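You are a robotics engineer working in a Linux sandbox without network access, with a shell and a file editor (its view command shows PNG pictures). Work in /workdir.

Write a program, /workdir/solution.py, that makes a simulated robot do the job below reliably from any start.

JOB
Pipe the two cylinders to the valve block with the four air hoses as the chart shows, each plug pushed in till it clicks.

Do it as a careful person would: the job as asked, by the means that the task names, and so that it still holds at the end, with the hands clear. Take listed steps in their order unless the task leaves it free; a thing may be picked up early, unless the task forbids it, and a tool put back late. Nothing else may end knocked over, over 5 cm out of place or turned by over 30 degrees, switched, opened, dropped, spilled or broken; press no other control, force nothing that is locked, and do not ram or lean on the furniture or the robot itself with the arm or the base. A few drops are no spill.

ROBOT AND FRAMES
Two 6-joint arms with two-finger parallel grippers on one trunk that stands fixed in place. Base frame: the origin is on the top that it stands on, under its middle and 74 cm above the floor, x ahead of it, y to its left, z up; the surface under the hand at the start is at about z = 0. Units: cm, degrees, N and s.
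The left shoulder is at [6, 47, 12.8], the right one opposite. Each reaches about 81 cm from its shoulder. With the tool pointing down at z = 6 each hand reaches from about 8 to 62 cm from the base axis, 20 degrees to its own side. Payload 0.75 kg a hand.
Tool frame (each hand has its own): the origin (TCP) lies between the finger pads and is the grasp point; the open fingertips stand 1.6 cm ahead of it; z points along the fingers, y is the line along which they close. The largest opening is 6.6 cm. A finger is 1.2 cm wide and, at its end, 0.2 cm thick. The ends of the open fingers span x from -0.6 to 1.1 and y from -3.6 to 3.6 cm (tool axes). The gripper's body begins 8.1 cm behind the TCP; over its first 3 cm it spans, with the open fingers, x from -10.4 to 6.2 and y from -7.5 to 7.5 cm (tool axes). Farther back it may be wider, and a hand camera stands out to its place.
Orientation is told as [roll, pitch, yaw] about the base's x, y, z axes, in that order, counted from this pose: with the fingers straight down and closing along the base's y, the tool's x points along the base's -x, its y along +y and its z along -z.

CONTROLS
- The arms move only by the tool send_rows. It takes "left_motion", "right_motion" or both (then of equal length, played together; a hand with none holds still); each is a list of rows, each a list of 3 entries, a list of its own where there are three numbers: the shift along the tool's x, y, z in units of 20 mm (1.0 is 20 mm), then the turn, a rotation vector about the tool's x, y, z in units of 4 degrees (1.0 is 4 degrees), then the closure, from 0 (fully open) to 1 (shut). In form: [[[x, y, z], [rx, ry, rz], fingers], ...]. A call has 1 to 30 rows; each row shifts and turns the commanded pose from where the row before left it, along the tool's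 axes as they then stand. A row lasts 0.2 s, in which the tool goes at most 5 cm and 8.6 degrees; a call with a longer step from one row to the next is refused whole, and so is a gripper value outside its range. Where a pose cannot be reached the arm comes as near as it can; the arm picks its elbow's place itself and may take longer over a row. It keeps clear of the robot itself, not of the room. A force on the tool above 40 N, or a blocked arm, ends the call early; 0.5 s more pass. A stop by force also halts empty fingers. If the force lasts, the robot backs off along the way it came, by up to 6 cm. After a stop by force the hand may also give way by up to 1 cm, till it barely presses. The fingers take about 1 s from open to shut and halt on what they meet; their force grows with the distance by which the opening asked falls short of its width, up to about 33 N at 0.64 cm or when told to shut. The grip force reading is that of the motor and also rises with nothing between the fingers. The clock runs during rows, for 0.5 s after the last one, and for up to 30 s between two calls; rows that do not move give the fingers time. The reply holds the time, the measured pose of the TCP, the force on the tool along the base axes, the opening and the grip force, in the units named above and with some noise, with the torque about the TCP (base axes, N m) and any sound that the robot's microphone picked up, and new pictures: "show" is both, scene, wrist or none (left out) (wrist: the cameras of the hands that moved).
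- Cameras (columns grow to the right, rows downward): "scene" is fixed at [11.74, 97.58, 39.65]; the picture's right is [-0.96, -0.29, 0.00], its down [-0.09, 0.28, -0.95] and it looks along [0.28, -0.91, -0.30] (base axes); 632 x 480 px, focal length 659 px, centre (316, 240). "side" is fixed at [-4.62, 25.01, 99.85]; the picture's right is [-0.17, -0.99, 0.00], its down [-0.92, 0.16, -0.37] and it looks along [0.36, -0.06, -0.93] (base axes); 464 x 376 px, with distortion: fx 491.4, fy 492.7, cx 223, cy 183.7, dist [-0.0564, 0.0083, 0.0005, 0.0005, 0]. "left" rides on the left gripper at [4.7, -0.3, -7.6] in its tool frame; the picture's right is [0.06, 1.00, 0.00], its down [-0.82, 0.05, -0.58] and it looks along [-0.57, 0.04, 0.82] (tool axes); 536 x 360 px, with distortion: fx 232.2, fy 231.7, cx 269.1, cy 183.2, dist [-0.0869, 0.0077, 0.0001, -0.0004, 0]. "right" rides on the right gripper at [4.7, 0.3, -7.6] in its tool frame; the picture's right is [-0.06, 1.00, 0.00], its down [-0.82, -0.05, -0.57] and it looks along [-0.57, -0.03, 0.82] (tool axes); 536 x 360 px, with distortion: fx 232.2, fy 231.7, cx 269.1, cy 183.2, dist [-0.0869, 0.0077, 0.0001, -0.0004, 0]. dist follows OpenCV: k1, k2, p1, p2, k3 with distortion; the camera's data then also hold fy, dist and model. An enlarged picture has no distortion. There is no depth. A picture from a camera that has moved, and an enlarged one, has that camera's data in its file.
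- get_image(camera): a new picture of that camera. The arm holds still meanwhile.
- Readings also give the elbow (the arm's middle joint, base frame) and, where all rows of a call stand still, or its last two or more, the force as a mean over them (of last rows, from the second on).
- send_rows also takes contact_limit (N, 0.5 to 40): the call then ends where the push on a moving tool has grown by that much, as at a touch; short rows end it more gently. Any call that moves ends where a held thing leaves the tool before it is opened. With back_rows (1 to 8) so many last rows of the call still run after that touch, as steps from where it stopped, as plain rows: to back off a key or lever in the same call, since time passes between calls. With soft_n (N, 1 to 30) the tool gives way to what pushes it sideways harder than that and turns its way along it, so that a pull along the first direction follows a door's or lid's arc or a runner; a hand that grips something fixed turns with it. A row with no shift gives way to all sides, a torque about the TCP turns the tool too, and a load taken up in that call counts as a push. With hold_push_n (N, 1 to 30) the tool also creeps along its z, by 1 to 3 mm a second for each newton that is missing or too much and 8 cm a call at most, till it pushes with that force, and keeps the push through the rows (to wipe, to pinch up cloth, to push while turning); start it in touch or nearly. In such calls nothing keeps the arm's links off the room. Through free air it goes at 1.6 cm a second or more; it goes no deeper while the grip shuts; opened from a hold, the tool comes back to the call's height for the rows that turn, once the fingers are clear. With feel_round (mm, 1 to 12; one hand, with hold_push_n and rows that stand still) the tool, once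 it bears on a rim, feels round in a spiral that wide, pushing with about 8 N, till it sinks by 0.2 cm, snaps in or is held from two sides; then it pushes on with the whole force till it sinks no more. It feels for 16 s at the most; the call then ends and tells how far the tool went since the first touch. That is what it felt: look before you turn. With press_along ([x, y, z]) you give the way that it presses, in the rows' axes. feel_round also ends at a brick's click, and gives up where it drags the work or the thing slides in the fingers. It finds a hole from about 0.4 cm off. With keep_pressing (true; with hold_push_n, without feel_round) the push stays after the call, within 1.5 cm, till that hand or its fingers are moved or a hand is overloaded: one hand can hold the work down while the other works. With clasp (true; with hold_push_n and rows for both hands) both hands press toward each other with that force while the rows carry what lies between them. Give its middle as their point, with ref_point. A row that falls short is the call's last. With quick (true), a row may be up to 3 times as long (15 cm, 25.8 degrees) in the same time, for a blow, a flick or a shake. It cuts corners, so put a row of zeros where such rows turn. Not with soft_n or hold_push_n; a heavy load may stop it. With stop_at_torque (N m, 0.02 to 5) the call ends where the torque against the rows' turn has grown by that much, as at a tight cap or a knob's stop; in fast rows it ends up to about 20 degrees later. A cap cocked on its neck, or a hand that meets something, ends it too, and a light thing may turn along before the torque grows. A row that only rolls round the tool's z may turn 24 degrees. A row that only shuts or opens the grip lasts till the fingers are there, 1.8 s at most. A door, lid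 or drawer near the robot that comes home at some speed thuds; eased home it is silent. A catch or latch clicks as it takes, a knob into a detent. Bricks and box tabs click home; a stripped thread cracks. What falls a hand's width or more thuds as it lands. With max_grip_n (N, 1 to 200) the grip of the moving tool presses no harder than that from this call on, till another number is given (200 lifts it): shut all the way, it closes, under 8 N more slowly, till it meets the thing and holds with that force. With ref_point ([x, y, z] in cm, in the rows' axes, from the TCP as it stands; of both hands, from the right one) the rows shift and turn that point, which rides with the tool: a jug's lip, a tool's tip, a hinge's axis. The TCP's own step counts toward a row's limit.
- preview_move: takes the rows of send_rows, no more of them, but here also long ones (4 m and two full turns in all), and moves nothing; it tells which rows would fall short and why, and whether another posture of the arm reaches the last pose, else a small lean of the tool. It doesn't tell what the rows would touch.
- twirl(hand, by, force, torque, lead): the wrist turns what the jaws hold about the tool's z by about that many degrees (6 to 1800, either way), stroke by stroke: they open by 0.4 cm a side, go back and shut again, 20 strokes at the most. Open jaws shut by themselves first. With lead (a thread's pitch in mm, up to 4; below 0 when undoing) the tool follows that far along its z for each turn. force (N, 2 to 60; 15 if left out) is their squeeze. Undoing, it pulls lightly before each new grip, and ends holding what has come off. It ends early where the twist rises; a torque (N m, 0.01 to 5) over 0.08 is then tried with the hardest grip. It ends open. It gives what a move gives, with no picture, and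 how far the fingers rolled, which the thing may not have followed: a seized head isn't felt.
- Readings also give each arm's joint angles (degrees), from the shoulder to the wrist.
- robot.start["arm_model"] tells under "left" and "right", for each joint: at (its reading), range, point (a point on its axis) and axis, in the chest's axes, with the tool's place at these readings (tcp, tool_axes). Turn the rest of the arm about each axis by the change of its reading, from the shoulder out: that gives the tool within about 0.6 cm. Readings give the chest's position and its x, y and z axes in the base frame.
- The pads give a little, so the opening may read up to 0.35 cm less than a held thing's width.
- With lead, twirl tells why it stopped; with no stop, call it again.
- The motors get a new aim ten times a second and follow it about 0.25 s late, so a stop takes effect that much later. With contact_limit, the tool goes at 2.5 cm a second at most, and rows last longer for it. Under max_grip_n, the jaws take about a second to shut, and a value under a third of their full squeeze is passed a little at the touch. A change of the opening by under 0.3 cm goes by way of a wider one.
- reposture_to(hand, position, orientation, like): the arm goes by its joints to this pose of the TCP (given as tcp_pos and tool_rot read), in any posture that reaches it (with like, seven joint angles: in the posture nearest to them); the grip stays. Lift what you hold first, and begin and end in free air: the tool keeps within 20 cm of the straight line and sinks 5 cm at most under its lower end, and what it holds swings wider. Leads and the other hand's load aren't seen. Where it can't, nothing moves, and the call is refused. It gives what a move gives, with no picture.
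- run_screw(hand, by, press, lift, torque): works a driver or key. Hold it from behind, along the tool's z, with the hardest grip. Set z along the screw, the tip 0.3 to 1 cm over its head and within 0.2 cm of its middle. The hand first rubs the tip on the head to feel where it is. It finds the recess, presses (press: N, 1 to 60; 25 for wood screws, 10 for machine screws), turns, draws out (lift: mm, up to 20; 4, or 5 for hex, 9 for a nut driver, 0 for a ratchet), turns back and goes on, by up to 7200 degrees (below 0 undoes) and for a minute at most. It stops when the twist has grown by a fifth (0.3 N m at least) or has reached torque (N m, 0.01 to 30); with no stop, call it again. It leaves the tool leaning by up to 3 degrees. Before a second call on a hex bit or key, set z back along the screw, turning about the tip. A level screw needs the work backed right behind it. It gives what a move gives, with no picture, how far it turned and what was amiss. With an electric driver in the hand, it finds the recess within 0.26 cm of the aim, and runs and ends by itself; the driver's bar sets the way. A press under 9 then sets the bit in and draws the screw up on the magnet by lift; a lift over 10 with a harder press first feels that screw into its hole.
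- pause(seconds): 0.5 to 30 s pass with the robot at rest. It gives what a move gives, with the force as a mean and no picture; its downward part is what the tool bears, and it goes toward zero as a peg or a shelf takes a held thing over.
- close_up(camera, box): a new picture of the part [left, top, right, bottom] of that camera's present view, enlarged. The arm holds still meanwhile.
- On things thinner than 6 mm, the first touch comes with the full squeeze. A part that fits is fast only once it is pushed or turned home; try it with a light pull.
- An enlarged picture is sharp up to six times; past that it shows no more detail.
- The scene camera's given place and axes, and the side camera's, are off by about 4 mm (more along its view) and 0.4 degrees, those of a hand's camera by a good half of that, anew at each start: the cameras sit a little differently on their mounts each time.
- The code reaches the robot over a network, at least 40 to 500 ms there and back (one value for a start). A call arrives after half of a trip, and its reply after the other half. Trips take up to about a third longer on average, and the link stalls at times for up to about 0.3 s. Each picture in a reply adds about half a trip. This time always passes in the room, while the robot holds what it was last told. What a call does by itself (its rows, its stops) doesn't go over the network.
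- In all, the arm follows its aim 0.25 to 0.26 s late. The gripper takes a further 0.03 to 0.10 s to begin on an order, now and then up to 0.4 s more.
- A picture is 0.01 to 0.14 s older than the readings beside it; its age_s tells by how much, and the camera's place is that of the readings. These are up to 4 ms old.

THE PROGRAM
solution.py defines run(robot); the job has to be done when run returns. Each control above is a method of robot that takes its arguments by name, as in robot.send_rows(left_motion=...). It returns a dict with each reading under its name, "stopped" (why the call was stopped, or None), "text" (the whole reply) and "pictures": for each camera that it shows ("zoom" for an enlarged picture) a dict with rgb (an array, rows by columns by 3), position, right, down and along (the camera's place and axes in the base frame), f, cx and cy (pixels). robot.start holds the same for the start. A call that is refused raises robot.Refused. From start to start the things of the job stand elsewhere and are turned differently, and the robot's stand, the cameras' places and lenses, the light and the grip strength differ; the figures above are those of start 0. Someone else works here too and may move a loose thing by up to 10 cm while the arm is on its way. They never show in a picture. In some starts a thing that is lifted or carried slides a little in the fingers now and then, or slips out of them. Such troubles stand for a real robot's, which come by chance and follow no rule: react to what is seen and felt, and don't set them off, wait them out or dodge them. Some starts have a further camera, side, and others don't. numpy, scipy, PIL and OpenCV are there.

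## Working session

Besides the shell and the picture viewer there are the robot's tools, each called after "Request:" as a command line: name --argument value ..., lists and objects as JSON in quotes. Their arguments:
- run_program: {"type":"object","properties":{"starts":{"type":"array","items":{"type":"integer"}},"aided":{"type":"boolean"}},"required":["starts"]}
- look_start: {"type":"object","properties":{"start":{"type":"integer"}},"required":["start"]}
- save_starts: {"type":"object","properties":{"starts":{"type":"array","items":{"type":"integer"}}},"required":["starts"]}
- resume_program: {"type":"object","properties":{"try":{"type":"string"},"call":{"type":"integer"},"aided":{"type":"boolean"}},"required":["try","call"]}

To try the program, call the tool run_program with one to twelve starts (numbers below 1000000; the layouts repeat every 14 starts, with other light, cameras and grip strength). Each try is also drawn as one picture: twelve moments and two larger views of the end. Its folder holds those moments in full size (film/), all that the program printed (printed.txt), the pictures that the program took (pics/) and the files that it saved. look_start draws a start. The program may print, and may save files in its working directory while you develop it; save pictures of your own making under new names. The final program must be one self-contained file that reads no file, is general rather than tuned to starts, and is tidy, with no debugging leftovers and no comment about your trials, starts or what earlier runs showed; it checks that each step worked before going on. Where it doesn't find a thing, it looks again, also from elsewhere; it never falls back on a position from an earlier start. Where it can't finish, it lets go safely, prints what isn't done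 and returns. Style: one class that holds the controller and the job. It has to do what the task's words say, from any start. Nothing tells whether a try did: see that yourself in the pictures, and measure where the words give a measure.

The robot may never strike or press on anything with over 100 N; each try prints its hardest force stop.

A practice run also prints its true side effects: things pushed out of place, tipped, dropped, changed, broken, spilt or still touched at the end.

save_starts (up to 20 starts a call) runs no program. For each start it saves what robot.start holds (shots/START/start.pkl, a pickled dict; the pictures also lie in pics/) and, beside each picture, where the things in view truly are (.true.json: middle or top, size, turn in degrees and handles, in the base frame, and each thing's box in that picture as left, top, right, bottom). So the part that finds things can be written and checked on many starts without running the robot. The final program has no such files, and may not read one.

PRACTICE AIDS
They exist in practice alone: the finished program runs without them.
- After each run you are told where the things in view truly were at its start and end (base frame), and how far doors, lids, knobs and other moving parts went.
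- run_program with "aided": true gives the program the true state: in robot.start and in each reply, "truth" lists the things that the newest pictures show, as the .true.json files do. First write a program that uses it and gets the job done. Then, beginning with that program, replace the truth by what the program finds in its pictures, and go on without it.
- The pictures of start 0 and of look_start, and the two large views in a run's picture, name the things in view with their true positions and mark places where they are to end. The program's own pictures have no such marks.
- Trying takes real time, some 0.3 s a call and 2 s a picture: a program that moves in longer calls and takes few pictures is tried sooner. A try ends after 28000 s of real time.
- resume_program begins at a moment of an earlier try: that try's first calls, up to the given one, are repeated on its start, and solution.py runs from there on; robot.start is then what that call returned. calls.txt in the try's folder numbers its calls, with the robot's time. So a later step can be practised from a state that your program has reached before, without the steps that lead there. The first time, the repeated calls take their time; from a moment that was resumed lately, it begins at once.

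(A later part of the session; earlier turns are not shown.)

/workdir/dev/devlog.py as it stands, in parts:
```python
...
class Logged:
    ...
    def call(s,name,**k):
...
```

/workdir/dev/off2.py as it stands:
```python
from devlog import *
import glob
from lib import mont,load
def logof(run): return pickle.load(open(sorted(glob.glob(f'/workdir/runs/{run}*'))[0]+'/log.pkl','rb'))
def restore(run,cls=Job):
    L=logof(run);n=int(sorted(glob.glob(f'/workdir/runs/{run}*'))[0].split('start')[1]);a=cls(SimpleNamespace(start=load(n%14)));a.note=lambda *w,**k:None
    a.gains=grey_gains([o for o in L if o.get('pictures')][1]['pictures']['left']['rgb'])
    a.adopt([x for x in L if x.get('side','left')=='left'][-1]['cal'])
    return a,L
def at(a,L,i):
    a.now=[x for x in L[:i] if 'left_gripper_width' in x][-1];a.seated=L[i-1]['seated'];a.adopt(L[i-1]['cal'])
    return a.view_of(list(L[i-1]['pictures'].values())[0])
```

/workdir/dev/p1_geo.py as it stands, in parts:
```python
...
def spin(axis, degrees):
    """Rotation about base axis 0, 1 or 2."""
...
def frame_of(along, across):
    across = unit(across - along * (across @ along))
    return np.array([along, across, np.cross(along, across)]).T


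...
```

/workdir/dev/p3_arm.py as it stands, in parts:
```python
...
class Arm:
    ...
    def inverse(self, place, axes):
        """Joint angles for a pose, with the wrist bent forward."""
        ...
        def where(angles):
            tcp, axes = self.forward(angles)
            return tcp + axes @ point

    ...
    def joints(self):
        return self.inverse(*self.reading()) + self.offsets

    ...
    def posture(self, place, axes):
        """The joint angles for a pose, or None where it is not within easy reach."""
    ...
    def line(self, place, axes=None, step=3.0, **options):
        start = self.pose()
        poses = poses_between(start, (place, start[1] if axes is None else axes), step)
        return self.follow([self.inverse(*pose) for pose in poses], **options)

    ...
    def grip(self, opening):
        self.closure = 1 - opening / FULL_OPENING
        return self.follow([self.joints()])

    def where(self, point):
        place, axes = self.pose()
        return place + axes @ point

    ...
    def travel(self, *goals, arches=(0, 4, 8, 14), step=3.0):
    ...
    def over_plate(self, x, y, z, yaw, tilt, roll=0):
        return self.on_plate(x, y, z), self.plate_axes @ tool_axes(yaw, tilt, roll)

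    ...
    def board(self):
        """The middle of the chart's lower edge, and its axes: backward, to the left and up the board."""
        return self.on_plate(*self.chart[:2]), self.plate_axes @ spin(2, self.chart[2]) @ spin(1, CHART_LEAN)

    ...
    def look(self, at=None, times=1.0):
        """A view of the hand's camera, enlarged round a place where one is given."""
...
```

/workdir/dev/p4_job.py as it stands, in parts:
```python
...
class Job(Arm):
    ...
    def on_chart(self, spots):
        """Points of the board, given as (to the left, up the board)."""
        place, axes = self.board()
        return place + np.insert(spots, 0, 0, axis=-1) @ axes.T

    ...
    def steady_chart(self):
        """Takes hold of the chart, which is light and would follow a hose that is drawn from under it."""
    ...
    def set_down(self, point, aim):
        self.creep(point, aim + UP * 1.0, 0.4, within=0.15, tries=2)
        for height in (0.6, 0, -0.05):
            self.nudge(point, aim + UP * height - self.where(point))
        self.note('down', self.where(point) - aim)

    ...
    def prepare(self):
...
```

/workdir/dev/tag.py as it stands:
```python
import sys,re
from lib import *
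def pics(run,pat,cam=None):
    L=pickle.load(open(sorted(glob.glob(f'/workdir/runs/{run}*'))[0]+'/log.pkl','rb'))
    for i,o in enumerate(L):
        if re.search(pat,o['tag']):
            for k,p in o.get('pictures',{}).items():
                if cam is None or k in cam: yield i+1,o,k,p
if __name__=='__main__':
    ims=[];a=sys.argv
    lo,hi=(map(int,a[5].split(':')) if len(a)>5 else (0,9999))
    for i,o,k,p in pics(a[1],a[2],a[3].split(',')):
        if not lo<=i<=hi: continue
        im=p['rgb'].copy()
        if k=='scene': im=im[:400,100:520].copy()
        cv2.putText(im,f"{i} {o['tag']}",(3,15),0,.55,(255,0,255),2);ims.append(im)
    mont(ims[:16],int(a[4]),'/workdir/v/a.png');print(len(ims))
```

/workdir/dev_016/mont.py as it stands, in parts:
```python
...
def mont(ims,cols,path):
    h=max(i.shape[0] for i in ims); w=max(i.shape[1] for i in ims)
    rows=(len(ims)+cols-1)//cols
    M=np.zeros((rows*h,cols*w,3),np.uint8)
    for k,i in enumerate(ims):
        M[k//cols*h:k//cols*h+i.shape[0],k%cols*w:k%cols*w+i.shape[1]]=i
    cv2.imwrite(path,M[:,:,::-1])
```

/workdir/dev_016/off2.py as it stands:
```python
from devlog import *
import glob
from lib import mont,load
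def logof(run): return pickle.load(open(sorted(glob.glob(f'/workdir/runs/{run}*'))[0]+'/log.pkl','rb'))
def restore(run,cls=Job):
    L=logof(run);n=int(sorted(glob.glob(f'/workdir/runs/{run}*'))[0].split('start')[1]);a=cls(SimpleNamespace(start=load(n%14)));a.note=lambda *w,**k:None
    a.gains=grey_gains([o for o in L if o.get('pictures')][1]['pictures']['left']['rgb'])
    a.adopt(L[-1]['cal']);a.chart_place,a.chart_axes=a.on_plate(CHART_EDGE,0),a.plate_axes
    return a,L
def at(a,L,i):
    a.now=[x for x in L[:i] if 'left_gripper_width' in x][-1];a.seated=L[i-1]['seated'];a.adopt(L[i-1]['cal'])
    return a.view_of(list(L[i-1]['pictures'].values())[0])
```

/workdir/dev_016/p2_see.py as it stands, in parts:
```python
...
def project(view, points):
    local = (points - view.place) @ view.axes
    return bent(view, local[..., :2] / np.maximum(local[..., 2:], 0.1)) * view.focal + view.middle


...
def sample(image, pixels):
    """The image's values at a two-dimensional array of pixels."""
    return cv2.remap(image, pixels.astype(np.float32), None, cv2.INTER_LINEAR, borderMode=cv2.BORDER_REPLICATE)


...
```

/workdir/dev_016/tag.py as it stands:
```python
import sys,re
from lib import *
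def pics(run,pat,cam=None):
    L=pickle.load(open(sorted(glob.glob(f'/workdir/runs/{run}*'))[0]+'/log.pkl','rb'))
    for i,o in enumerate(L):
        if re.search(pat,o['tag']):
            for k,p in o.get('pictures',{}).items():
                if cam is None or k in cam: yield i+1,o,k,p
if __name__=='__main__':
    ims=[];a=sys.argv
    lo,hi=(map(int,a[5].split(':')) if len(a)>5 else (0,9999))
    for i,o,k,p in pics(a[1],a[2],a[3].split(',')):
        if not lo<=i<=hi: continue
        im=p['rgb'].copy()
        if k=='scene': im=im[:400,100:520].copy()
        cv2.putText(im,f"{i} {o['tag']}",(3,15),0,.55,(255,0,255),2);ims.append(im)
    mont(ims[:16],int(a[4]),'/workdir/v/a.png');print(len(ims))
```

View /workdir/v/a.png

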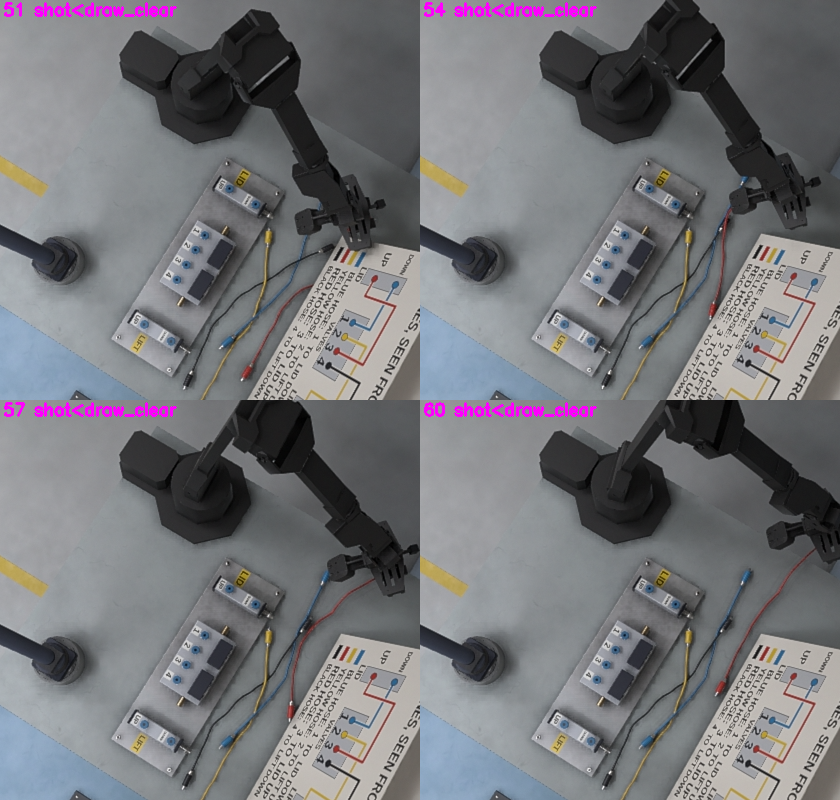

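Request:
run_program --starts '[0,10,11]' --aided true

```text
start 0: the program ran to its end; ended at 114 s after 61 calls; force stops 0; side effects: al chart is still touched; picture: runs/023_start0/film.png
truly, at the start (base frame, cm): blue air hose middle [42.6, 6.4, 0.3]; blue hose plug middle [43.2, 27.4, 0.6], turned 179.0 degrees; blue hose plug middle [42.2, -14.5, 0.6], turned 0.0 degrees; yellow air hose middle [38.0, 21.1, 0.3]; yellow hose plug middle [39.2, 42.0, 0.6], turned -4.0 degrees; yellow hose plug middle [36.8, 0.2, 0.6], turned 177.0 degrees; red air hose middle [48.9, 21.5, 0.4]; red hose plug middle [51.7, 42.2, 0.7], turned -12.0 degrees; red hose plug middle [46.3, 0.8, 0.6], turned 175.0 degrees; black air hose middle [41.3, 12.7, 0.5]; black hose plug middle [40.7, 33.6, 0.6], turned -180.0 degrees; black hose plug middle [45.4, -7.7, 0.6], turned 19.0 degrees; air line chart middle [58.2, 15.1, 13.3], turned -90.0 degrees; plug-in relay middle [31.8, -22.8, 2.0], turned -90.0 degrees; red fuse middle [25.8, -22.8, 1.9], turned -90.0 degrees; terminal plug middle [19.8, -26.0, 1.7], turned -90.0 degrees
truly, at the end (base frame, cm): blue air hose middle [40.8, 6.2, 0.3]; blue hose plug middle [40.5, 27.1, 0.7], turned -3.0 degrees; blue hose plug middle [37.7, -14.4, 0.7], turned 162.0 degrees; yellow air hose middle [38.0, 21.1, 0.3]; yellow hose plug middle [39.2, 42.0, 0.6], turned -4.0 degrees; yellow hose plug middle [36.8, 0.2, 0.6], turned 177.0 degrees; red air hose middle [44.5, 27.2, 0.8]; red hose plug middle [48.7, 46.6, 0.8], turned 0.0 degrees; red hose plug middle [42.8, 8.1, 0.7], turned -159.0 degrees; black air hose middle [41.0, 12.6, 0.4]; black hose plug middle [40.2, 33.5, 0.7], turned 174.0 degrees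; black hose plug middle [45.1, -7.9, 0.7], turned 13.0 degrees; air line chart middle [52.9, 19.8, 13.3], turned -85.0 degrees; plug-in relay middle [31.8, -22.8, 2.0], turned -90.0 degrees; main board middle [43.8, -30.0, 2.5], turned -90.0 degrees; plug-in relay middle [31.8, -27.6, 2.0], turned -90.0 degrees
('red', array([28.8, 29.3,  1.2]), 90) [([56.9, 16.7, 13.4], -90.0)] 
       [('red hose', [52.1, 44.3, 1.2], -40.0, 90), ('red hose', [46.1, 3.2, 0.7], -177.0, 90), ('air line', [56.9, 16.7, 13.4], -90.0, 0)]
55 draw_clear<take 99.9 [ 28.97 -18.27   8.81] F [-2.0, 5.1, 1.5] w 0.23 R  
[-2.0, 5.1, 1.5]
56 draw_clear<take 104.9 [28.59 31.18  2.73] F [-2.3, -1.7, 0.1] w 1.17  stopped in row 20 (left hand): the arm was blocked; the commanded pose is now the measured 
time: 104.9
left_tcp_pos: [51.8, 47.04, 2.63]
left_tool_rot: [19.0, 25.3, -123.2]
left_ft_force: [-2.3, -1.7, 0.1]
left_mean force: [2.72, -14.99, -1.21]
left_wrist_torque: [-0.11, -0.13, -0.09]
left_gripper_width: 1.17
left_gripper_force: 32.7
left_joint angles: [5.0, 16.0, 0.0, 116.6, -33.5, 21.5, -94.0]
left_elbow: [19.7, 45.81, 40.02]
right_tcp_pos: [51.46, -1.73, 10.4]
right_tool_rot: [97.4, -58.0, -2.9]
right_ft_force: [0.1, 1.1, 0.4]
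right_mean force: [-1.93, 11.97, 1.65]
right_wrist_torque: [-0.22, 0.0, -0.1]
right_gripper_width: 0.37
right_gripper_force: 33.2
right_joint angles: [28.5
57 PIC shot<draw_clear ('red', array([29.2, 31.4,  1.7]), 92) [([55.6, 19.0, 13.7], -93.0)] 
       [('red hose', [52.5, 46.4, 1.7], -36.0, 92), ('red hose', [44.4, 7.8, 0.7], -174.0, 90), ('air line', [55.6, 19.0, 13.7], -93.0, 1)]
58 draw_clear<take 106.8 [ 26.59 -15.69   8.87] F [-0.1, 1.0, 0.4] w 0.37 R  
[-0.1, 1.0, 0.4]
59 draw_clear<take 112.0 [28.27 39.87  2.57] F [-0.8, -0.2, -0.2] w 0.0  stopped in row 20 (left hand): the held thing left the tool; the commanded pose is now the 
time: 112.0
left_tcp_pos: [51.43, 55.61, 2.5]
left_tool_rot: [18.6, 24.9, -122.6]
left_ft_force: [-0.8, -0.2, -0.2]
left_mean force: [-2.78, -9.25, 0.24]
left_wrist_torque: [0.0, -0.12, 0.01]
left_gripper_width: 0.0
left_gripper_force: 25.6
left_joint angles: [-8.5, 16.1, 0.0, 116.5, -17.6, 17.8, -119.9]
left_elbow: [20.24, 49.16, 39.96]
right_tcp_pos: [51.6, -1.83, 10.36]
right_tool_rot: [97.0, -58.1, -2.7]
right_ft_force: [-1.0, -1.1, -0.1]
right_mean force: [-0.73, 6.53, -0.34]
right_wrist_torque: [0.22, 0.0, -0.13]
right_gripper_width: 0.27
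right_gripper_force: 33.0
right_joint angles: [28
60 PIC shot<draw_clear ('red', array([25.4, 31.6,  0.8]), 96) [([52.9, 19.7, 13.3], -85.0)] 
       [('red hose', [48.7, 46.6, 0.8], 0.0, 96), ('red hose', [42.8, 8.1, 0.7], -159.0, 90), ('air line', [52.9, 19.7, 13.3], -85.0, 0)]
61 draw_clear<take 113.9 [ 26.73 -15.78   8.84] F [-1.7, -2.1, -0.2] w 0.27 R  
[-1.7, -2.1, -0.2]
ABORT

start 10: the program crashed; ended at 44 s after 25 calls; force stops 0; side effects: none; picture: runs/023_start10/film.png
truly, at the start (base frame, cm): blue air hose middle [47.8, 4.8, 0.3]; blue hose plug middle [47.9, 25.8, 0.6], turned 179.0 degrees; blue hose plug middle [47.9, -16.2, 0.6], turned 0.0 degrees; yellow air hose middle [42.2, 22.7, 0.3]; yellow hose plug middle [47.0, 43.0, 0.6], turned -11.0 degrees; yellow hose plug middle [39.3, 2.1, 0.6], turned -178.0 degrees; red air hose middle [52.8, 20.4, 0.4]; red hose plug middle [55.3, 41.1, 0.7], turned 176.0 degrees; red hose plug middle [50.8, -0.2, 0.7], turned -4.0 degrees; black air hose middle [42.8, 23.6, 0.3]; black hose plug middle [41.9, 44.5, 0.6], turned 180.0 degrees; black hose plug middle [44.3, 2.7, 0.6], turned -4.0 degrees; red fuse middle [30.8, -22.8, 1.9], turned -90.0 degrees; plug-in relay middle [36.8, -22.8, 2.0], turned -90.0 degrees; terminal plug middle [24.8, -26.0, 1.7], turned -90.0 degrees; yellow fuse middle [30.8, -27.6, 1.9], turned -90.0 degrees
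truly, at the end (base frame, cm): blue air hose middle [47.8, 4.8, 0.3]; blue hose plug middle [47.9, 25.8, 0.6], turned 179.0 degrees; blue hose plug middle [47.9, -16.2, 0.6], turned 0.0 degrees; yellow air hose middle [42.2, 22.7, 0.3]; yellow hose plug middle [47.0, 43.0, 0.6], turned -11.0 degrees; yellow hose plug middle [39.3, 2.1, 0.6], turned -178.0 degrees; red air hose middle [52.8, 20.4, 0.4]; red hose plug middle [55.3, 41.1, 0.7], turned 176.0 degrees; red hose plug middle [50.8, -0.2, 0.7], turned -4.0 degrees; black air hose middle [42.8, 23.6, 0.3]; black hose plug middle [41.9, 44.5, 0.6], turned 180.0 degrees; black hose plug middle [44.3, 2.7, 0.6], turned -4.0 degrees; air line chart middle [63.2, 15.0, 13.3], turned -90.0 degrees; red fuse middle [30.8, -22.8, 1.9], turned -90.0 degrees; plug-in relay middle [36.8, -22.8, 2.0], turned -90.0 degrees; terminal plug middle [24.8, -26.0, 1.7], turned -90.0 degrees
2, -1.0, 2.0] w 6.59   
19 PIC read_chart<prepare ('yellow', array([ 11. , -12.9,   0.6]), 90)  
    > chart [24.85 -0.2   0.  ] 0.87
20 caught_hoses<prepare 31.9 [10.05 -5.18 24.06] F [-4.3, 3.3, -3.7] w 6.59   
21 PIC caught_hoses<prepare ('yellow', array([ 11. , -12.9,   0.6]), 90)  
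22 caught_hoses<prepare 35.1 [15.22 24.07 26.69] F [-3.5, 0.3, -3.2] w 6.59   
23 PIC caught_hoses<prepare ('yellow', array([18.7, 28. ,  0.6]), 90)  
    > traced [24.85  0.05  0.2 ] 27.5
    > edge black 1.23 [ -9.13 -12.21   0.65]
    > edge black 0.71 [-22.48 -37.21   0.65]
    > edge black 0.66 [-29.48 -35.45   0.65]
    > edge black 0.65 [-16.05 -36.23   0.65]
    > edge blue 1.23 [-5.43 10.75  0.65]
    > edge blue 0.54 [-5.34  7.39  0.65]
    > edge red 1.2 [ -2.63 -15.23   0.65]
    > edge red 0.66 [-0.74  5.69  0.65]
    > edge red 0.52 [ -2.23 -11.56   0.65]
    > edge red 0.5 [-2.4   2.69  0.65]
    > edge yellow 1.11 [-13.95 -12.91   0.65]
    > edge yellow 0.55 [-13.68  -0.59   0.65]
    > edge black 1.12 [-11.16  29.56   0.65]
    > edge black 0.85 [20.02 20.88  0.65]
    > edge black 0.67 [ -8.88 -12.9    0.65]
    > edge black 0.58 [-10.42  11.78   0.65]
    > edge blue 1.11 [-5.33 10.71  0.65]
    > edge red 1.2 [ 2.05 25.91  0.65]
    > edge red 0.74 [ 1.81 22.4   0.65]
    > edge red 0.62 [-0.46  6.12  0.65]
    > edge yellow 1.11 [-6.07 28.01  0.65]
24 find_plate<prepare 43.2 [ 2.82 -9.71 23.19] F [-5.6, -7.2, -4.0] w 6.59 R  
25 PIC find_plate<prepare ('yellow', array([ 11. , -12.9,   0.6]), 90)  
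Traceback (most recent call last):
  File "solution.py", line 3, in run
    def run(robot): E(robot).go()
                    ~~~~~~~~~~~^^
  File "/workdir/dev/devlog.py", line 37, in go
    try: s.run()
         ~~~~~^^
  File "/workdir/dev/exp1.py", line 16, in run
    s.prepare()
    ~~~~~~~~~^^
  File "/workdir/dev/p4_job.py", line 413, in prepare
    self.helper.find_plate(self.helper.reachable(((0, -13, 27, 10, 5, 15), (3, -10, 24, 10, 0, 35), (-2, -10, 28, 20, 0, 25))))
    ~~~~~~~~~~~~~~~~~~~~~~^^^^^^^^^^^^^^^^^^^^^^^^^^^^^^^^^^^^^^^^^^^^^^^^^^^^^^^^^^^^^^^^^^^^^^^^^^^^^^^^^^^^^^^^^^^^^^^^^^^^^
  File "/workdir/dev/p3_arm.py", line 328, in find_plate
    raise RuntimeError('the plate was not found')
RuntimeError: the plate was not found

start 11: the program ran to its end; ended at 97 s after 61 calls; force stops 0; side effects: al red hose a is still touched; picture: runs/023_start11/film.png
truly, at the start (base frame, cm): blue air hose middle [44.1, 6.8, 0.3]; blue hose plug middle [43.0, 27.7, 0.6], turned -177.0 degrees; blue hose plug middle [45.4, -14.2, 0.6], turned 3.0 degrees; yellow air hose middle [35.5, 14.9, 1.4]; yellow hose plug middle [31.8, 35.0, 1.9], turned -104.0 degrees; yellow hose plug middle [36.7, -5.9, 0.6], turned 0.0 degrees; red air hose middle [47.6, 21.4, 0.4]; red hose plug middle [50.2, 42.2, 0.7], turned -16.0 degrees; red hose plug middle [45.5, 0.7, 0.7], turned 173.0 degrees; black air hose middle [38.0, 23.2, 0.3]; black hose plug middle [36.0, 44.1, 0.6], turned -171.0 degrees; black hose plug middle [40.0, 2.3, 0.6], turned 5.0 degrees; plug-in relay middle [31.8, -22.8, 2.0], turned -90.0 degrees; red fuse middle [25.8, -22.8, 1.9], turned -90.0 degrees; terminal plug middle [19.8, -26.0, 1.7], turned -90.0 degrees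; plug-in relay middle [31.8, -27.6, 2.0], turned -90.0 degrees
truly, at the end (base frame, cm): blue air hose middle [44.1, 6.8, 0.3]; blue hose plug middle [42.9, 27.7, 0.7], turned -177.0 degrees; blue hose plug middle [45.4, -14.2, 0.6], turned 3.0 degrees; yellow air hose middle [35.5, 14.9, 1.4]; yellow hose plug middle [31.8, 35.0, 1.9], turned -104.0 degrees; yellow hose plug middle [36.7, -5.9, 0.6], turned 0.0 degrees; red air hose middle [46.1, 38.9, 0.4]; red hose plug middle [50.9, 58.2, 1.1], turned 104.0 degrees; red hose plug middle [44.4, 18.7, 0.7], turned 4.0 degrees; black air hose middle [38.0, 23.2, 0.3]; black hose plug middle [36.0, 44.1, 0.6], turned -171.0 degrees; black hose plug middle [40.0, 2.3, 0.6], turned 5.0 degrees; main board middle [43.8, -30.0, 2.5], turned -90.0 degrees; plug-in relay middle [31.8, -22.8, 2.0], turned -90.0 degrees; air line chart middle [56.3, 28.5, 13.3], turned -94.0 degrees; plug-in relay middle [31.8, -27.6, 2.0], turned -90.0 degrees
ight_gripper_width: 0.27
right_gripper_force: 33.3
right_joint angles: [26.0,
54 PIC shot<draw_clear ('red', array([28. , 29.1,  1.3]), 91) [([57.6, 16.4, 13.6], -91.0)] 
       [('red hose', [51.3, 44.1, 1.3], 118.0, 91), ('red hose', [44.9, 3.5, 0.7], -179.0, 90), ('air line', [57.6, 16.4, 13.6], -91.0, 1)]
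55 draw_clear<take 87.2 [ 29.42 -18.47   9.15] F [-1.9, 5.9, 0.8] w 0.27 R  
[-1.9, 5.9, 0.8]
56 draw_clear<take 89.9 [26.54 35.24  2.22] F [-0.1, 1.0, 0.4] w 1.17  stopped in row 11 (right hand): the held thing left the tool; the commanded pose is now th 
time: 89.9
left_tcp_pos: [49.55, 50.32, 2.42]
left_tool_rot: [9.3, 27.5, -135.5]
left_ft_force: [-0.1, 1.0, 0.4]
left_mean force: [4.35, -6.44, -2.34]
left_wrist_torque: [-0.06, -0.13, -0.04]
left_gripper_width: 1.17
left_gripper_force: 32.6
left_joint angles: [1.3, 13.9, 0.0, 119.5, -32.5, 23.6, -109.2]
left_elbow: [19.23, 46.47, 40.64]
right_tcp_pos: [54.61, -5.39, 9.46]
right_tool_rot: [93.5, -61.3, -3.0]
right_ft_force: [-2.4, -2.2, 1.0]
right_mean force: [-1.23, 3.43, 0.88]
right_wrist_torque: [-0.04, -0.04, -0.07]
right_gripper_width: 0.0
right_gripper_force: 25.2
right_joint angles: [24
57 PIC shot<draw_clear ('red', array([27.8, 36.2,  1.2]), 91) [([57.2, 23.5, 13.3], -92.0)] 
       [('red hose', [51.1, 51.2, 1.2], 126.0, 91), ('red hose', [45.2, 11.7, 0.7], 3.0, 90), ('air line', [57.2, 23.5, 13.3], -92.0, 0)]
58 draw_clear<take 91.2 [ 30.92 -20.15   9.09] F [-0.5, -0.8, 0.1] w 0.0 R  
[-0.5, -0.8, 0.1]
59 draw_clear<take 95.9 [26.29 42.24  2.03] F [-4.1, -2.4, 2.1] w 1.17   
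time: 95.9
left_tcp_pos: [49.36, 57.6, 2.38]
left_tool_rot: [9.3, 27.2, -135.9]
left_ft_force: [-4.1, -2.4, 2.1]
left_mean force: [-2.4, -1.42, 0.6]
left_wrist_torque: [0.03, 0.09, 0.04]
left_gripper_width: 1.17
left_gripper_force: 32.8
left_joint angles: [-10.9, 14.6, 0.0, 118.3, -19.0, 20.2, -132.7]
left_elbow: [19.01, 49.7, 40.3]
right_tcp_pos: [54.62, -5.39, 9.5]
right_tool_rot: [93.6, -61.4, -3.1]
right_ft_force: [-1.0, -0.5, 0.2]
right_mean force: [-1.65, -0.83, 0.44]
right_wrist_torque: [-0.05, -0.03, -0.06]
right_gripper_width: 0.0
right_gripper_force: 24.9
right_joint angles: [24.0, 5
60 PIC shot<draw_clear ('red', array([27.6, 43.2,  1.1]), 92) [([56.3, 28.5, 13.3], -94.0)] 
       [('red hose', [50.9, 58.2, 1.1], 105.0, 92), ('red hose', [44.4, 18.7, 0.7], 4.0, 90), ('air line', [56.3, 28.5, 13.3], -94.0, 0)]
61 draw_clear<take 97.2 [ 30.94 -20.13   9.12] F [-1.5, 0.4, 0.0] w 0.0 R  
[-1.5, 0.4, 0.0]
ABORT
```

```bash
cd /workdir/dev; python - <<'E'
from off2 import *
import tag
ims=[]
for run,n in (('023_start0',0),('023_start11',11),('023_start10',10),('022',4)):
    a,L=restore(run)
    idx=[i+1 for i,o in enumerate(L) if o['tag'].startswith('caught') and o.get('pictures')]
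    for i in idx:
        v=at(a,L,i);a.chart=L[-1]['chart'];p,R=a.board();R=R@spin(1,-CHART_LEAN)
        X_,Y=np.meshgrid(np.arange(5,-9,-.05),np.arange(32,-30,-.05),indexing='ij')
        P=p+np.stack([X_,Y,np.full_like(Y,.35)],-1)@R.T
        im=np.clip((np.maximum(sample(v.rgb,project(v,P)),0)/255)**.7*255,0,255).astype(np.uint8)
        for y in (21,12.6,0,-12.6,-21): cv2.line(im,(int((32-y)*20),60),(int((32-y)*20),100),(0,255,0),1)
        cv2.putText(im,run,(3,15),0,.5,(255,0,255),2)
        if i==idx[1]: ims.append(im)
mont(ims,1,'/workdir/v/a.png')
E
```

```text
(no output)
```

View /workdir/v/a.png

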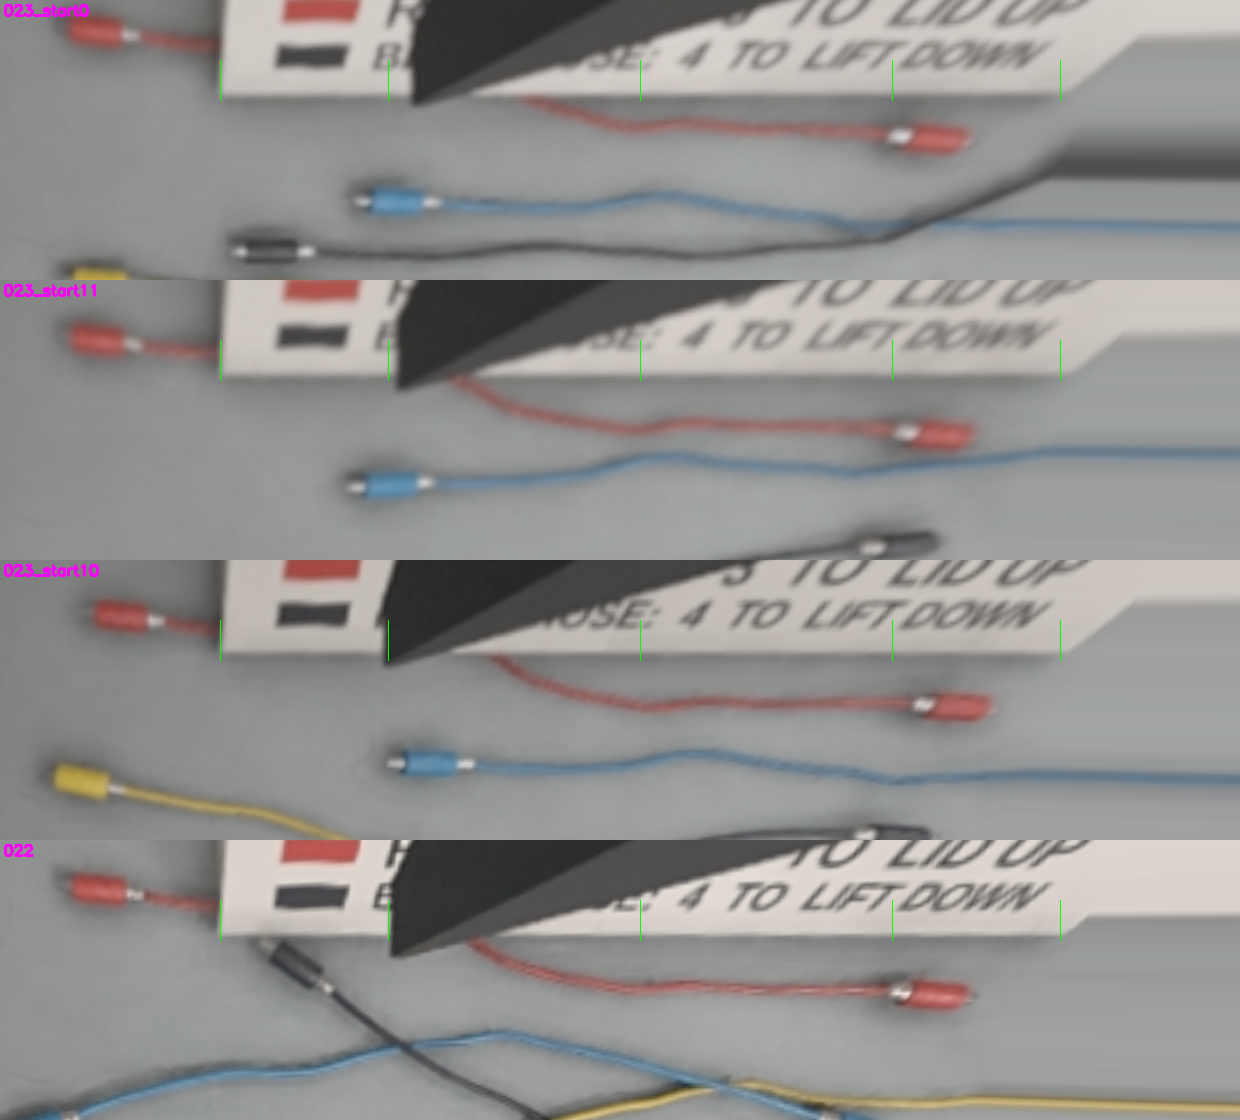

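```bash
cd /workdir/dev; cat > exp1.py <<'E'
from devlog import *
class E(X):
    def shot(s,zoom=True):
        o=s.call('get_image',camera='scene')
        print('      ',[(t['name'][:8],t['centre'],t['yaw'],t['tilt']) for t in o['truth'] if t['name'] in('red hose plug','air line chart')],s.now['left_wrist_torque'],s.joints())
        s.look(s.where(UP*1.2),2.2)
    def pinch_poses(self):
        backward, _, upward = self.board()[1].T
        axes = frame_of(-upward, -backward)
        return [(self.on_chart(np.array([inset - CHART_HALF_WIDTH, 10.5])) + backward * 0.15, axes) for inset in (-7, 2)]
    def run(s):
        s.prepare()
        s.helper.steady_chart()
        p,B=s.board();B=B@spin(1,-CHART_LEAN)
        yc,g,ang=5.7,(-1.1,2.2),17
        tip=np.array([.15,0,1.6])
        def pose(x,y,z,roll,tilt=20):
            R=B@spin(1,-tilt)@spin(2,roll)@FINGERS_DOWN
            return p+B@[x,y,z]-R@tip,R
        for r0 in (-90-ang,90-ang): print(r0,s.inverse(*pose(*g,0,r0)),s.inverse(*pose(*g,0,r0+60)))
        r0=max((-90-ang,90-ang),key=lambda r:170-s.inverse(*pose(*g,0,r))[5] if s.inverse(*pose(*g,0,r+5))[5]>s.inverse(*pose(*g,0,r))[5] else 170+s.inverse(*pose(*g,0,r))[5])
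        s.closure=1-1.4/6.6
        s.travel(pose(g[0]-2,g[1],12,r0));s.line(*pose(g[0]-.2,g[1],2,r0),step=1.5);s.shot()
        s.set_down(tip,p+B@[*g,.05]);s.shot()
        s.grip(0);s.shot()
        for k in range(1,9):
            t=min(k/4,1);ps=pose(-1.1,g[1]+(yc-1-g[1])*t,0,r0+35*k)
            if s.posture(*ps) is None or abs(s.inverse(*ps)[5]-s.joints()[5])>90: break
            try: s.line(*ps,stop_at_torque=.9)
            except RuntimeError as e: print(e)
            s.shot()
        s.grip(2);s.line(s.pose()[0]+[-3,0,6]);s.shot()
        s.closure=0
        s.travel(s.over_plate(15,14,24,0,0));s.look();s.shot()
        raise KeyboardInterrupt
E
```

```text
(no output)
```

Request:
run_program --starts '[0]' --aided true

```text
start 0: the program ran to its end; ended at 122 s after 77 calls; force stops 0; side effects: al chart is still touched; picture: runs/024_start0/film.png
truly, at the start (base frame, cm): blue air hose middle [42.6, 6.4, 0.3]; blue hose plug middle [43.2, 27.4, 0.6], turned 179.0 degrees; blue hose plug middle [42.2, -14.5, 0.6], turned 0.0 degrees; yellow air hose middle [38.0, 21.1, 0.3]; yellow hose plug middle [39.2, 42.0, 0.6], turned -4.0 degrees; yellow hose plug middle [36.8, 0.2, 0.6], turned 177.0 degrees; red air hose middle [48.9, 21.5, 0.4]; red hose plug middle [51.7, 42.2, 0.7], turned -12.0 degrees; red hose plug middle [46.3, 0.8, 0.6], turned 175.0 degrees; black air hose middle [41.3, 12.7, 0.5]; black hose plug middle [40.7, 33.6, 0.6], turned -180.0 degrees; black hose plug middle [45.4, -7.7, 0.6], turned 19.0 degrees; air line chart middle [58.2, 15.1, 13.3], turned -90.0 degrees; plug-in relay middle [31.8, -22.8, 2.0], turned -90.0 degrees; red fuse middle [25.8, -22.8, 1.9], turned -90.0 degrees;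 terminal plug middle [19.8, -26.0, 1.7], turned -90.0 degrees
truly, at the end (base frame, cm): blue air hose middle [42.6, 6.4, 0.3]; blue hose plug middle [43.2, 27.4, 0.7], turned 178.0 degrees; blue hose plug middle [42.2, -14.5, 0.7], turned 1.0 degrees; yellow air hose middle [38.0, 21.1, 0.3]; yellow hose plug middle [39.2, 42.0, 0.6], turned -4.0 degrees; yellow hose plug middle [36.8, 0.2, 0.6], turned 177.0 degrees; red air hose middle [45.3, 23.0, 0.7]; red hose plug middle [48.9, 40.6, 0.7], turned 152.0 degrees; red hose plug middle [46.3, 5.9, 0.7], turned 6.0 degrees; black air hose middle [41.3, 12.7, 0.5]; black hose plug middle [40.7, 33.6, 0.6], turned -180.0 degrees; black hose plug middle [45.4, -7.7, 0.6], turned 19.0 degrees; air line chart middle [55.9, 15.8, 13.3], turned -83.0 degrees; main board middle [43.8, -30.0, 2.5], turned -90.0 degrees; plug-in relay middle [31.8, -22.8, 2.0], turned -90.0 degrees; plug-in relay middle [31.8, -27.6, 2.0], turned -90.0 degrees
04] [ 38.14  26.58  96.18 -18.64  42.38  49.61]
60 PIC shot<run ('blue', array([19.9, 12.4,  0.6]), 90) [([58.2, 15.2, 13.3], -89.0)] 
61 run<go 99.8 [23.6   4.77  1.94] F [5.5, -4.0, 10.7] w 0.24   
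62 PIC shot<run ('blue', array([19.9, 12.4,  0.6]), 90) [([58.0, 15.2, 13.3], -89.0)] 
       [('red hose', [51.7, 42.2, 0.7], 172.0, 90), ('red hose', [47.4, 5.2, 0.8], -45.0, 83), ('air line', [58.0, 15.2, 13.3], -89.0, 0)] [0.06, 0.06, -0.03] [ 37.44  25.95  97.39 -18.56  42.03  83.92]
63 PIC shot<run ('blue', array([19.9, 12.4,  0.6]), 90) [([58.0, 15.2, 13.3], -89.0)] 
64 run<go 102.9 [23.61  5.09  1.79] F [0.2, -0.5, 22.0] w 0.23   
65 PIC shot<run ('blue', array([19.9, 12.4,  0.6]), 90) [([57.8, 15.3, 13.3], -89.0)] 
       [('red hose', [51.7, 42.2, 0.7], -19.0, 90), ('red hose', [47.3, 6.2, 0.8], -138.0, 81), ('air line', [57.8, 15.3, 13.3], -89.0, 0)] [0.15, 0.07, -0.09] [ 37.23  25.88  97.88 -19.06  41.75 118.79]
66 PIC shot<run ('blue', array([19.9, 12.4,  0.6]), 90) [([57.9, 15.3, 13.3], -89.0)] 
67 run<go 106.0 [23.8   5.31  1.76] F [0.2, 2.8, 23.3] w 0.19   
68 PIC shot<run ('blue', array([19.9, 12.4,  0.6]), 90) [([57.9, 15.3, 13.3], -89.0)] 
       [('red hose', [51.7, 42.3, 0.7], -16.0, 90), ('red hose', [47.4, 7.1, 0.9], -165.0, 79), ('air line', [57.9, 15.3, 13.3], -89.0, 0)] [0.06, -0.04, -0.07] [ 36.89  25.85  98.06 -19.18  41.33 154.22]
69 PIC shot<run ('blue', array([19.9, 12.4,  0.6]), 90) [([57.9, 15.3, 13.3], -89.0)] 
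70 run<go 112.8 [24.18  5.44  1.92] F [2.3, 2.1, 23.7] w 1.41   
71 run<go 114.3 [20.12  5.65  5.3 ] F [5.0, -3.6, -1.7] w 1.99   
72 PIC shot<run ('blue', array([19.9, 12.4,  0.7]), 90) [([55.9, 15.8, 13.3], -83.0)] 
       [('red hose', [48.9, 40.6, 0.7], 152.0, 90), ('red hose', [46.3, 5.9, 0.7], 6.0, 90), ('air line', [55.9, 15.8, 13.3], -83.0, 0)] [-0.09, -0.07, -0.02] [ 39.46  19.02 100.72 -16.86  49.34 154.6 ]
73 PIC shot<run ('blue', array([19.9, 12.4,  0.7]), 90) [([55.9, 15.8, 13.3], -83.0)] 
74 run<go 120.0 [14.71 13.77 24.15] F [-0.3, -0.8, -3.2] w 6.6   
75 PIC run<go ('blue', array([19.9, 12.4,  0.7]), 90) [([55.9, 15.8, 13.3], -83.0)] 
76 PIC shot<run ('blue', array([19.9, 12.4,  0.7]), 90) [([55.9, 15.8, 13.3], -83.0)] 
       [('red hose', [48.9, 40.6, 0.7], 152.0, 90), ('red hose', [46.3, 5.9, 0.7], 6.0, 90), ('air line', [55.9, 15.8, 13.3], -83.0, 0)] [-0.02, -0.14, 0.01] [28.15  1.68 85.44  0.45 92.67 28.73]
77 PIC shot<run ('blue', array([19.9, 12.4,  0.7]), 90) [([55.9, 15.8, 13.3], -83.0)] 
ABORT
```

```bash
cd /workdir/dev; sed -n '/pinched/,$p' ../runs/024_start0/printed.txt | grep -v PIC| cut -c1-260 | head -32; python tag.py 024 shot zoom 4
```

```text
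    > pinched 0.24 [-0.02  0.   -0.01] [-0.46 -0.17 -0.37]
-107 [ 40.41  28.96  93.08 -18.91  44.29 -53.55] [ 40.27  29.04  92.82 -18.81  44.42   6.2 ]
73 [ 40.07  28.72  93.42 -18.85  44.09 126.11] [  40.22   28.64   93.68  -18.95   43.96 -173.64]
39 run<go 77.3 [21.24  2.06 13.51] F [-3.1, 3.5, -0.5] w 1.33   
40 run<go 79.6 [23.28  1.8   3.74] F [1.4, -0.9, 2.0] w 1.33   
       [('red hose', [51.8, 42.2, 0.7], -37.0, 89), ('red hose', [46.4, 0.9, 0.7], -4.0, 90), ('air line', [58.3, 15.1, 13.3], -90.0, 0)] [0.02, 0.08, 0.05] [ 40.6   26.8   91.92 -17.97  47.11 -55.06]
43 creep<set_down 81.7 [23.39  2.1   2.8 ] F [-3.5, 3.1, 0.3] w 1.33   
44 set_down<run 82.7 [23.32  2.07  2.07] F [-5.2, 3.4, 0.7] w 1.33   
45 set_down<run 83.8 [23.43  1.97  1.77] F [-6.2, 5.9, 2.6] w 1.38   
46 set_down<run 84.8 [23.44  1.96  1.77] F [-6.0, 6.3, 5.5] w 1.4   
    > down [ 0.1  -0.01  0.22]
       [('red hose', [51.8, 42.2, 0.7], -40.0, 89), ('red hose', [46.4, 0.9, 0.7], -4.0, 90), ('air line', [58.3, 15.1, 13.3], -90.0, 0)] [0.01, 0.12, 0.03] [ 40.36  29.68  90.85 -17.97  47.36 -54.82]
49 run<go 87.1 [23.51  1.86  1.64] F [-1.8, 1.6, 1.3] w 0.24   
       [('red hose', [51.9, 42.2, 0.7], 173.0, 90), ('red hose', [46.4, 0.9, 0.7], -4.0, 90), ('air line', [58.3, 15.1, 13.3], -90.0, 0)] [0.12, 0.06, 0.05] [ 40.36  29.84  90.88 -17.97  46.87 -55.14]
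52 run<go 90.5 [23.49  2.24  1.79] F [5.3, -5.5, 4.6] w 0.24   
       [('red hose', [51.9, 42.2, 0.7], 173.0, 90), ('red hose', [46.9, 1.4, 0.7], -14.0, 90), ('air line', [58.3, 15.1, 13.3], -90.0, 0)] [0.09, 0.06, 0.01] [ 40.09  28.39  93.55 -19.18  43.77 -19.07]
55 run<go 93.7 [23.57  3.08  1.92] F [3.6, -4.1, 5.2] w 0.24   
       [('red hose', [51.9, 42.2, 0.7], 172.0, 90), ('red hose', [47.3, 2.4, 0.7], -8.0, 90), ('air line', [58.3, 15.1, 13.3], -90.0, 0)] [-0.01, -0.15, -0.12] [ 39.15  27.34  95.13 -18.94  42.7   15.16]
58 run<go 96.7 [23.7   3.98  2.02] F [7.7, -6.3, 7.0] w 0.28   
       [('red hose', [51.8, 42.2, 0.7], 172.0, 90), ('red hose', [47.4, 3.9, 0.7], -17.0, 86), ('air line', [58.2, 15.2, 13.3], -89.0, 0)] [0.07, 0.02, 0.04] [ 38.14  26.58  96.18 -18.64  42.38  49.61]
61 run<go 99.8 [23.6   4.77  1.94] F [5.5, -4.0, 10.7] w 0.24   
       [('red hose', [51.7, 42.2, 0.7], 172.0, 90), ('red hose', [47.4, 5.2, 0.8], -45.0, 83), ('air line', [58.0, 15.2, 13.3], -89.0, 0)] [0.06, 0.06, -0.03] [ 37.44  25.95  97.39 -18.56  42.03  83.92]
64 run<go 102.9 [23.61  5.09  1.79] F [0.2, -0.5, 22.0] w 0.23   
       [('red hose', [51.7, 42.2, 0.7], -19.0, 90), ('red hose', [47.3, 6.2, 0.8], -138.0, 81), ('air line', [57.8, 15.3, 13.3], -89.0, 0)] [0.15, 0.07, -0.09] [ 37.23  25.88  97.88 -19.06  41.75 118.79]
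67 run<go 106.0 [23.8   5.31  1.76] F [0.2, 2.8, 23.3] w 0.19   
       [('red hose', [51.7, 42.3, 0.7], -16.0, 90), ('red hose', [47.4, 7.1, 0.9], -165.0, 79), ('air line', [57.9, 15.3, 13.3], -89.0, 0)] [0.06, -0.04, -0.07] [ 36.89  25.85  98.06 -19.18  41.33 154.22]
70 run<go 112.8 [24.18  5.44  1.92] F [2.3, 2.1, 23.7] w 1.41   
71 run<go 114.3 [20.12  5.65  5.3 ] F [5.0, -3.6, -1.7] w 1.99   
       [('red hose', [48.9, 40.6, 0.7], 152.0, 90), ('red hose', [46.3, 5.9, 0.7], 6.0, 90), ('air line', [55.9, 15.8, 13.3], -83.0, 0)] [-0.09, -0.07, -0.02] [ 39.46  19.02 100.72 -16.86  49.34 154.6 ]
74 run<go 120.0 [14.71 13.77 24.15] F [-0.3, -0.8, -3.2] w 6.6   
       [('red hose', [48.9, 40.6, 0.7], 152.0, 90), ('red hose', [46.3, 5.9, 0.7], 6.0, 90), ('air line', [55.9, 15.8, 13.3], -83.0, 0)] [-0.02, -0.14, 0.01] [28.15  1.68 85.44  0.45 92.67 28.73]
ABORT
11
```

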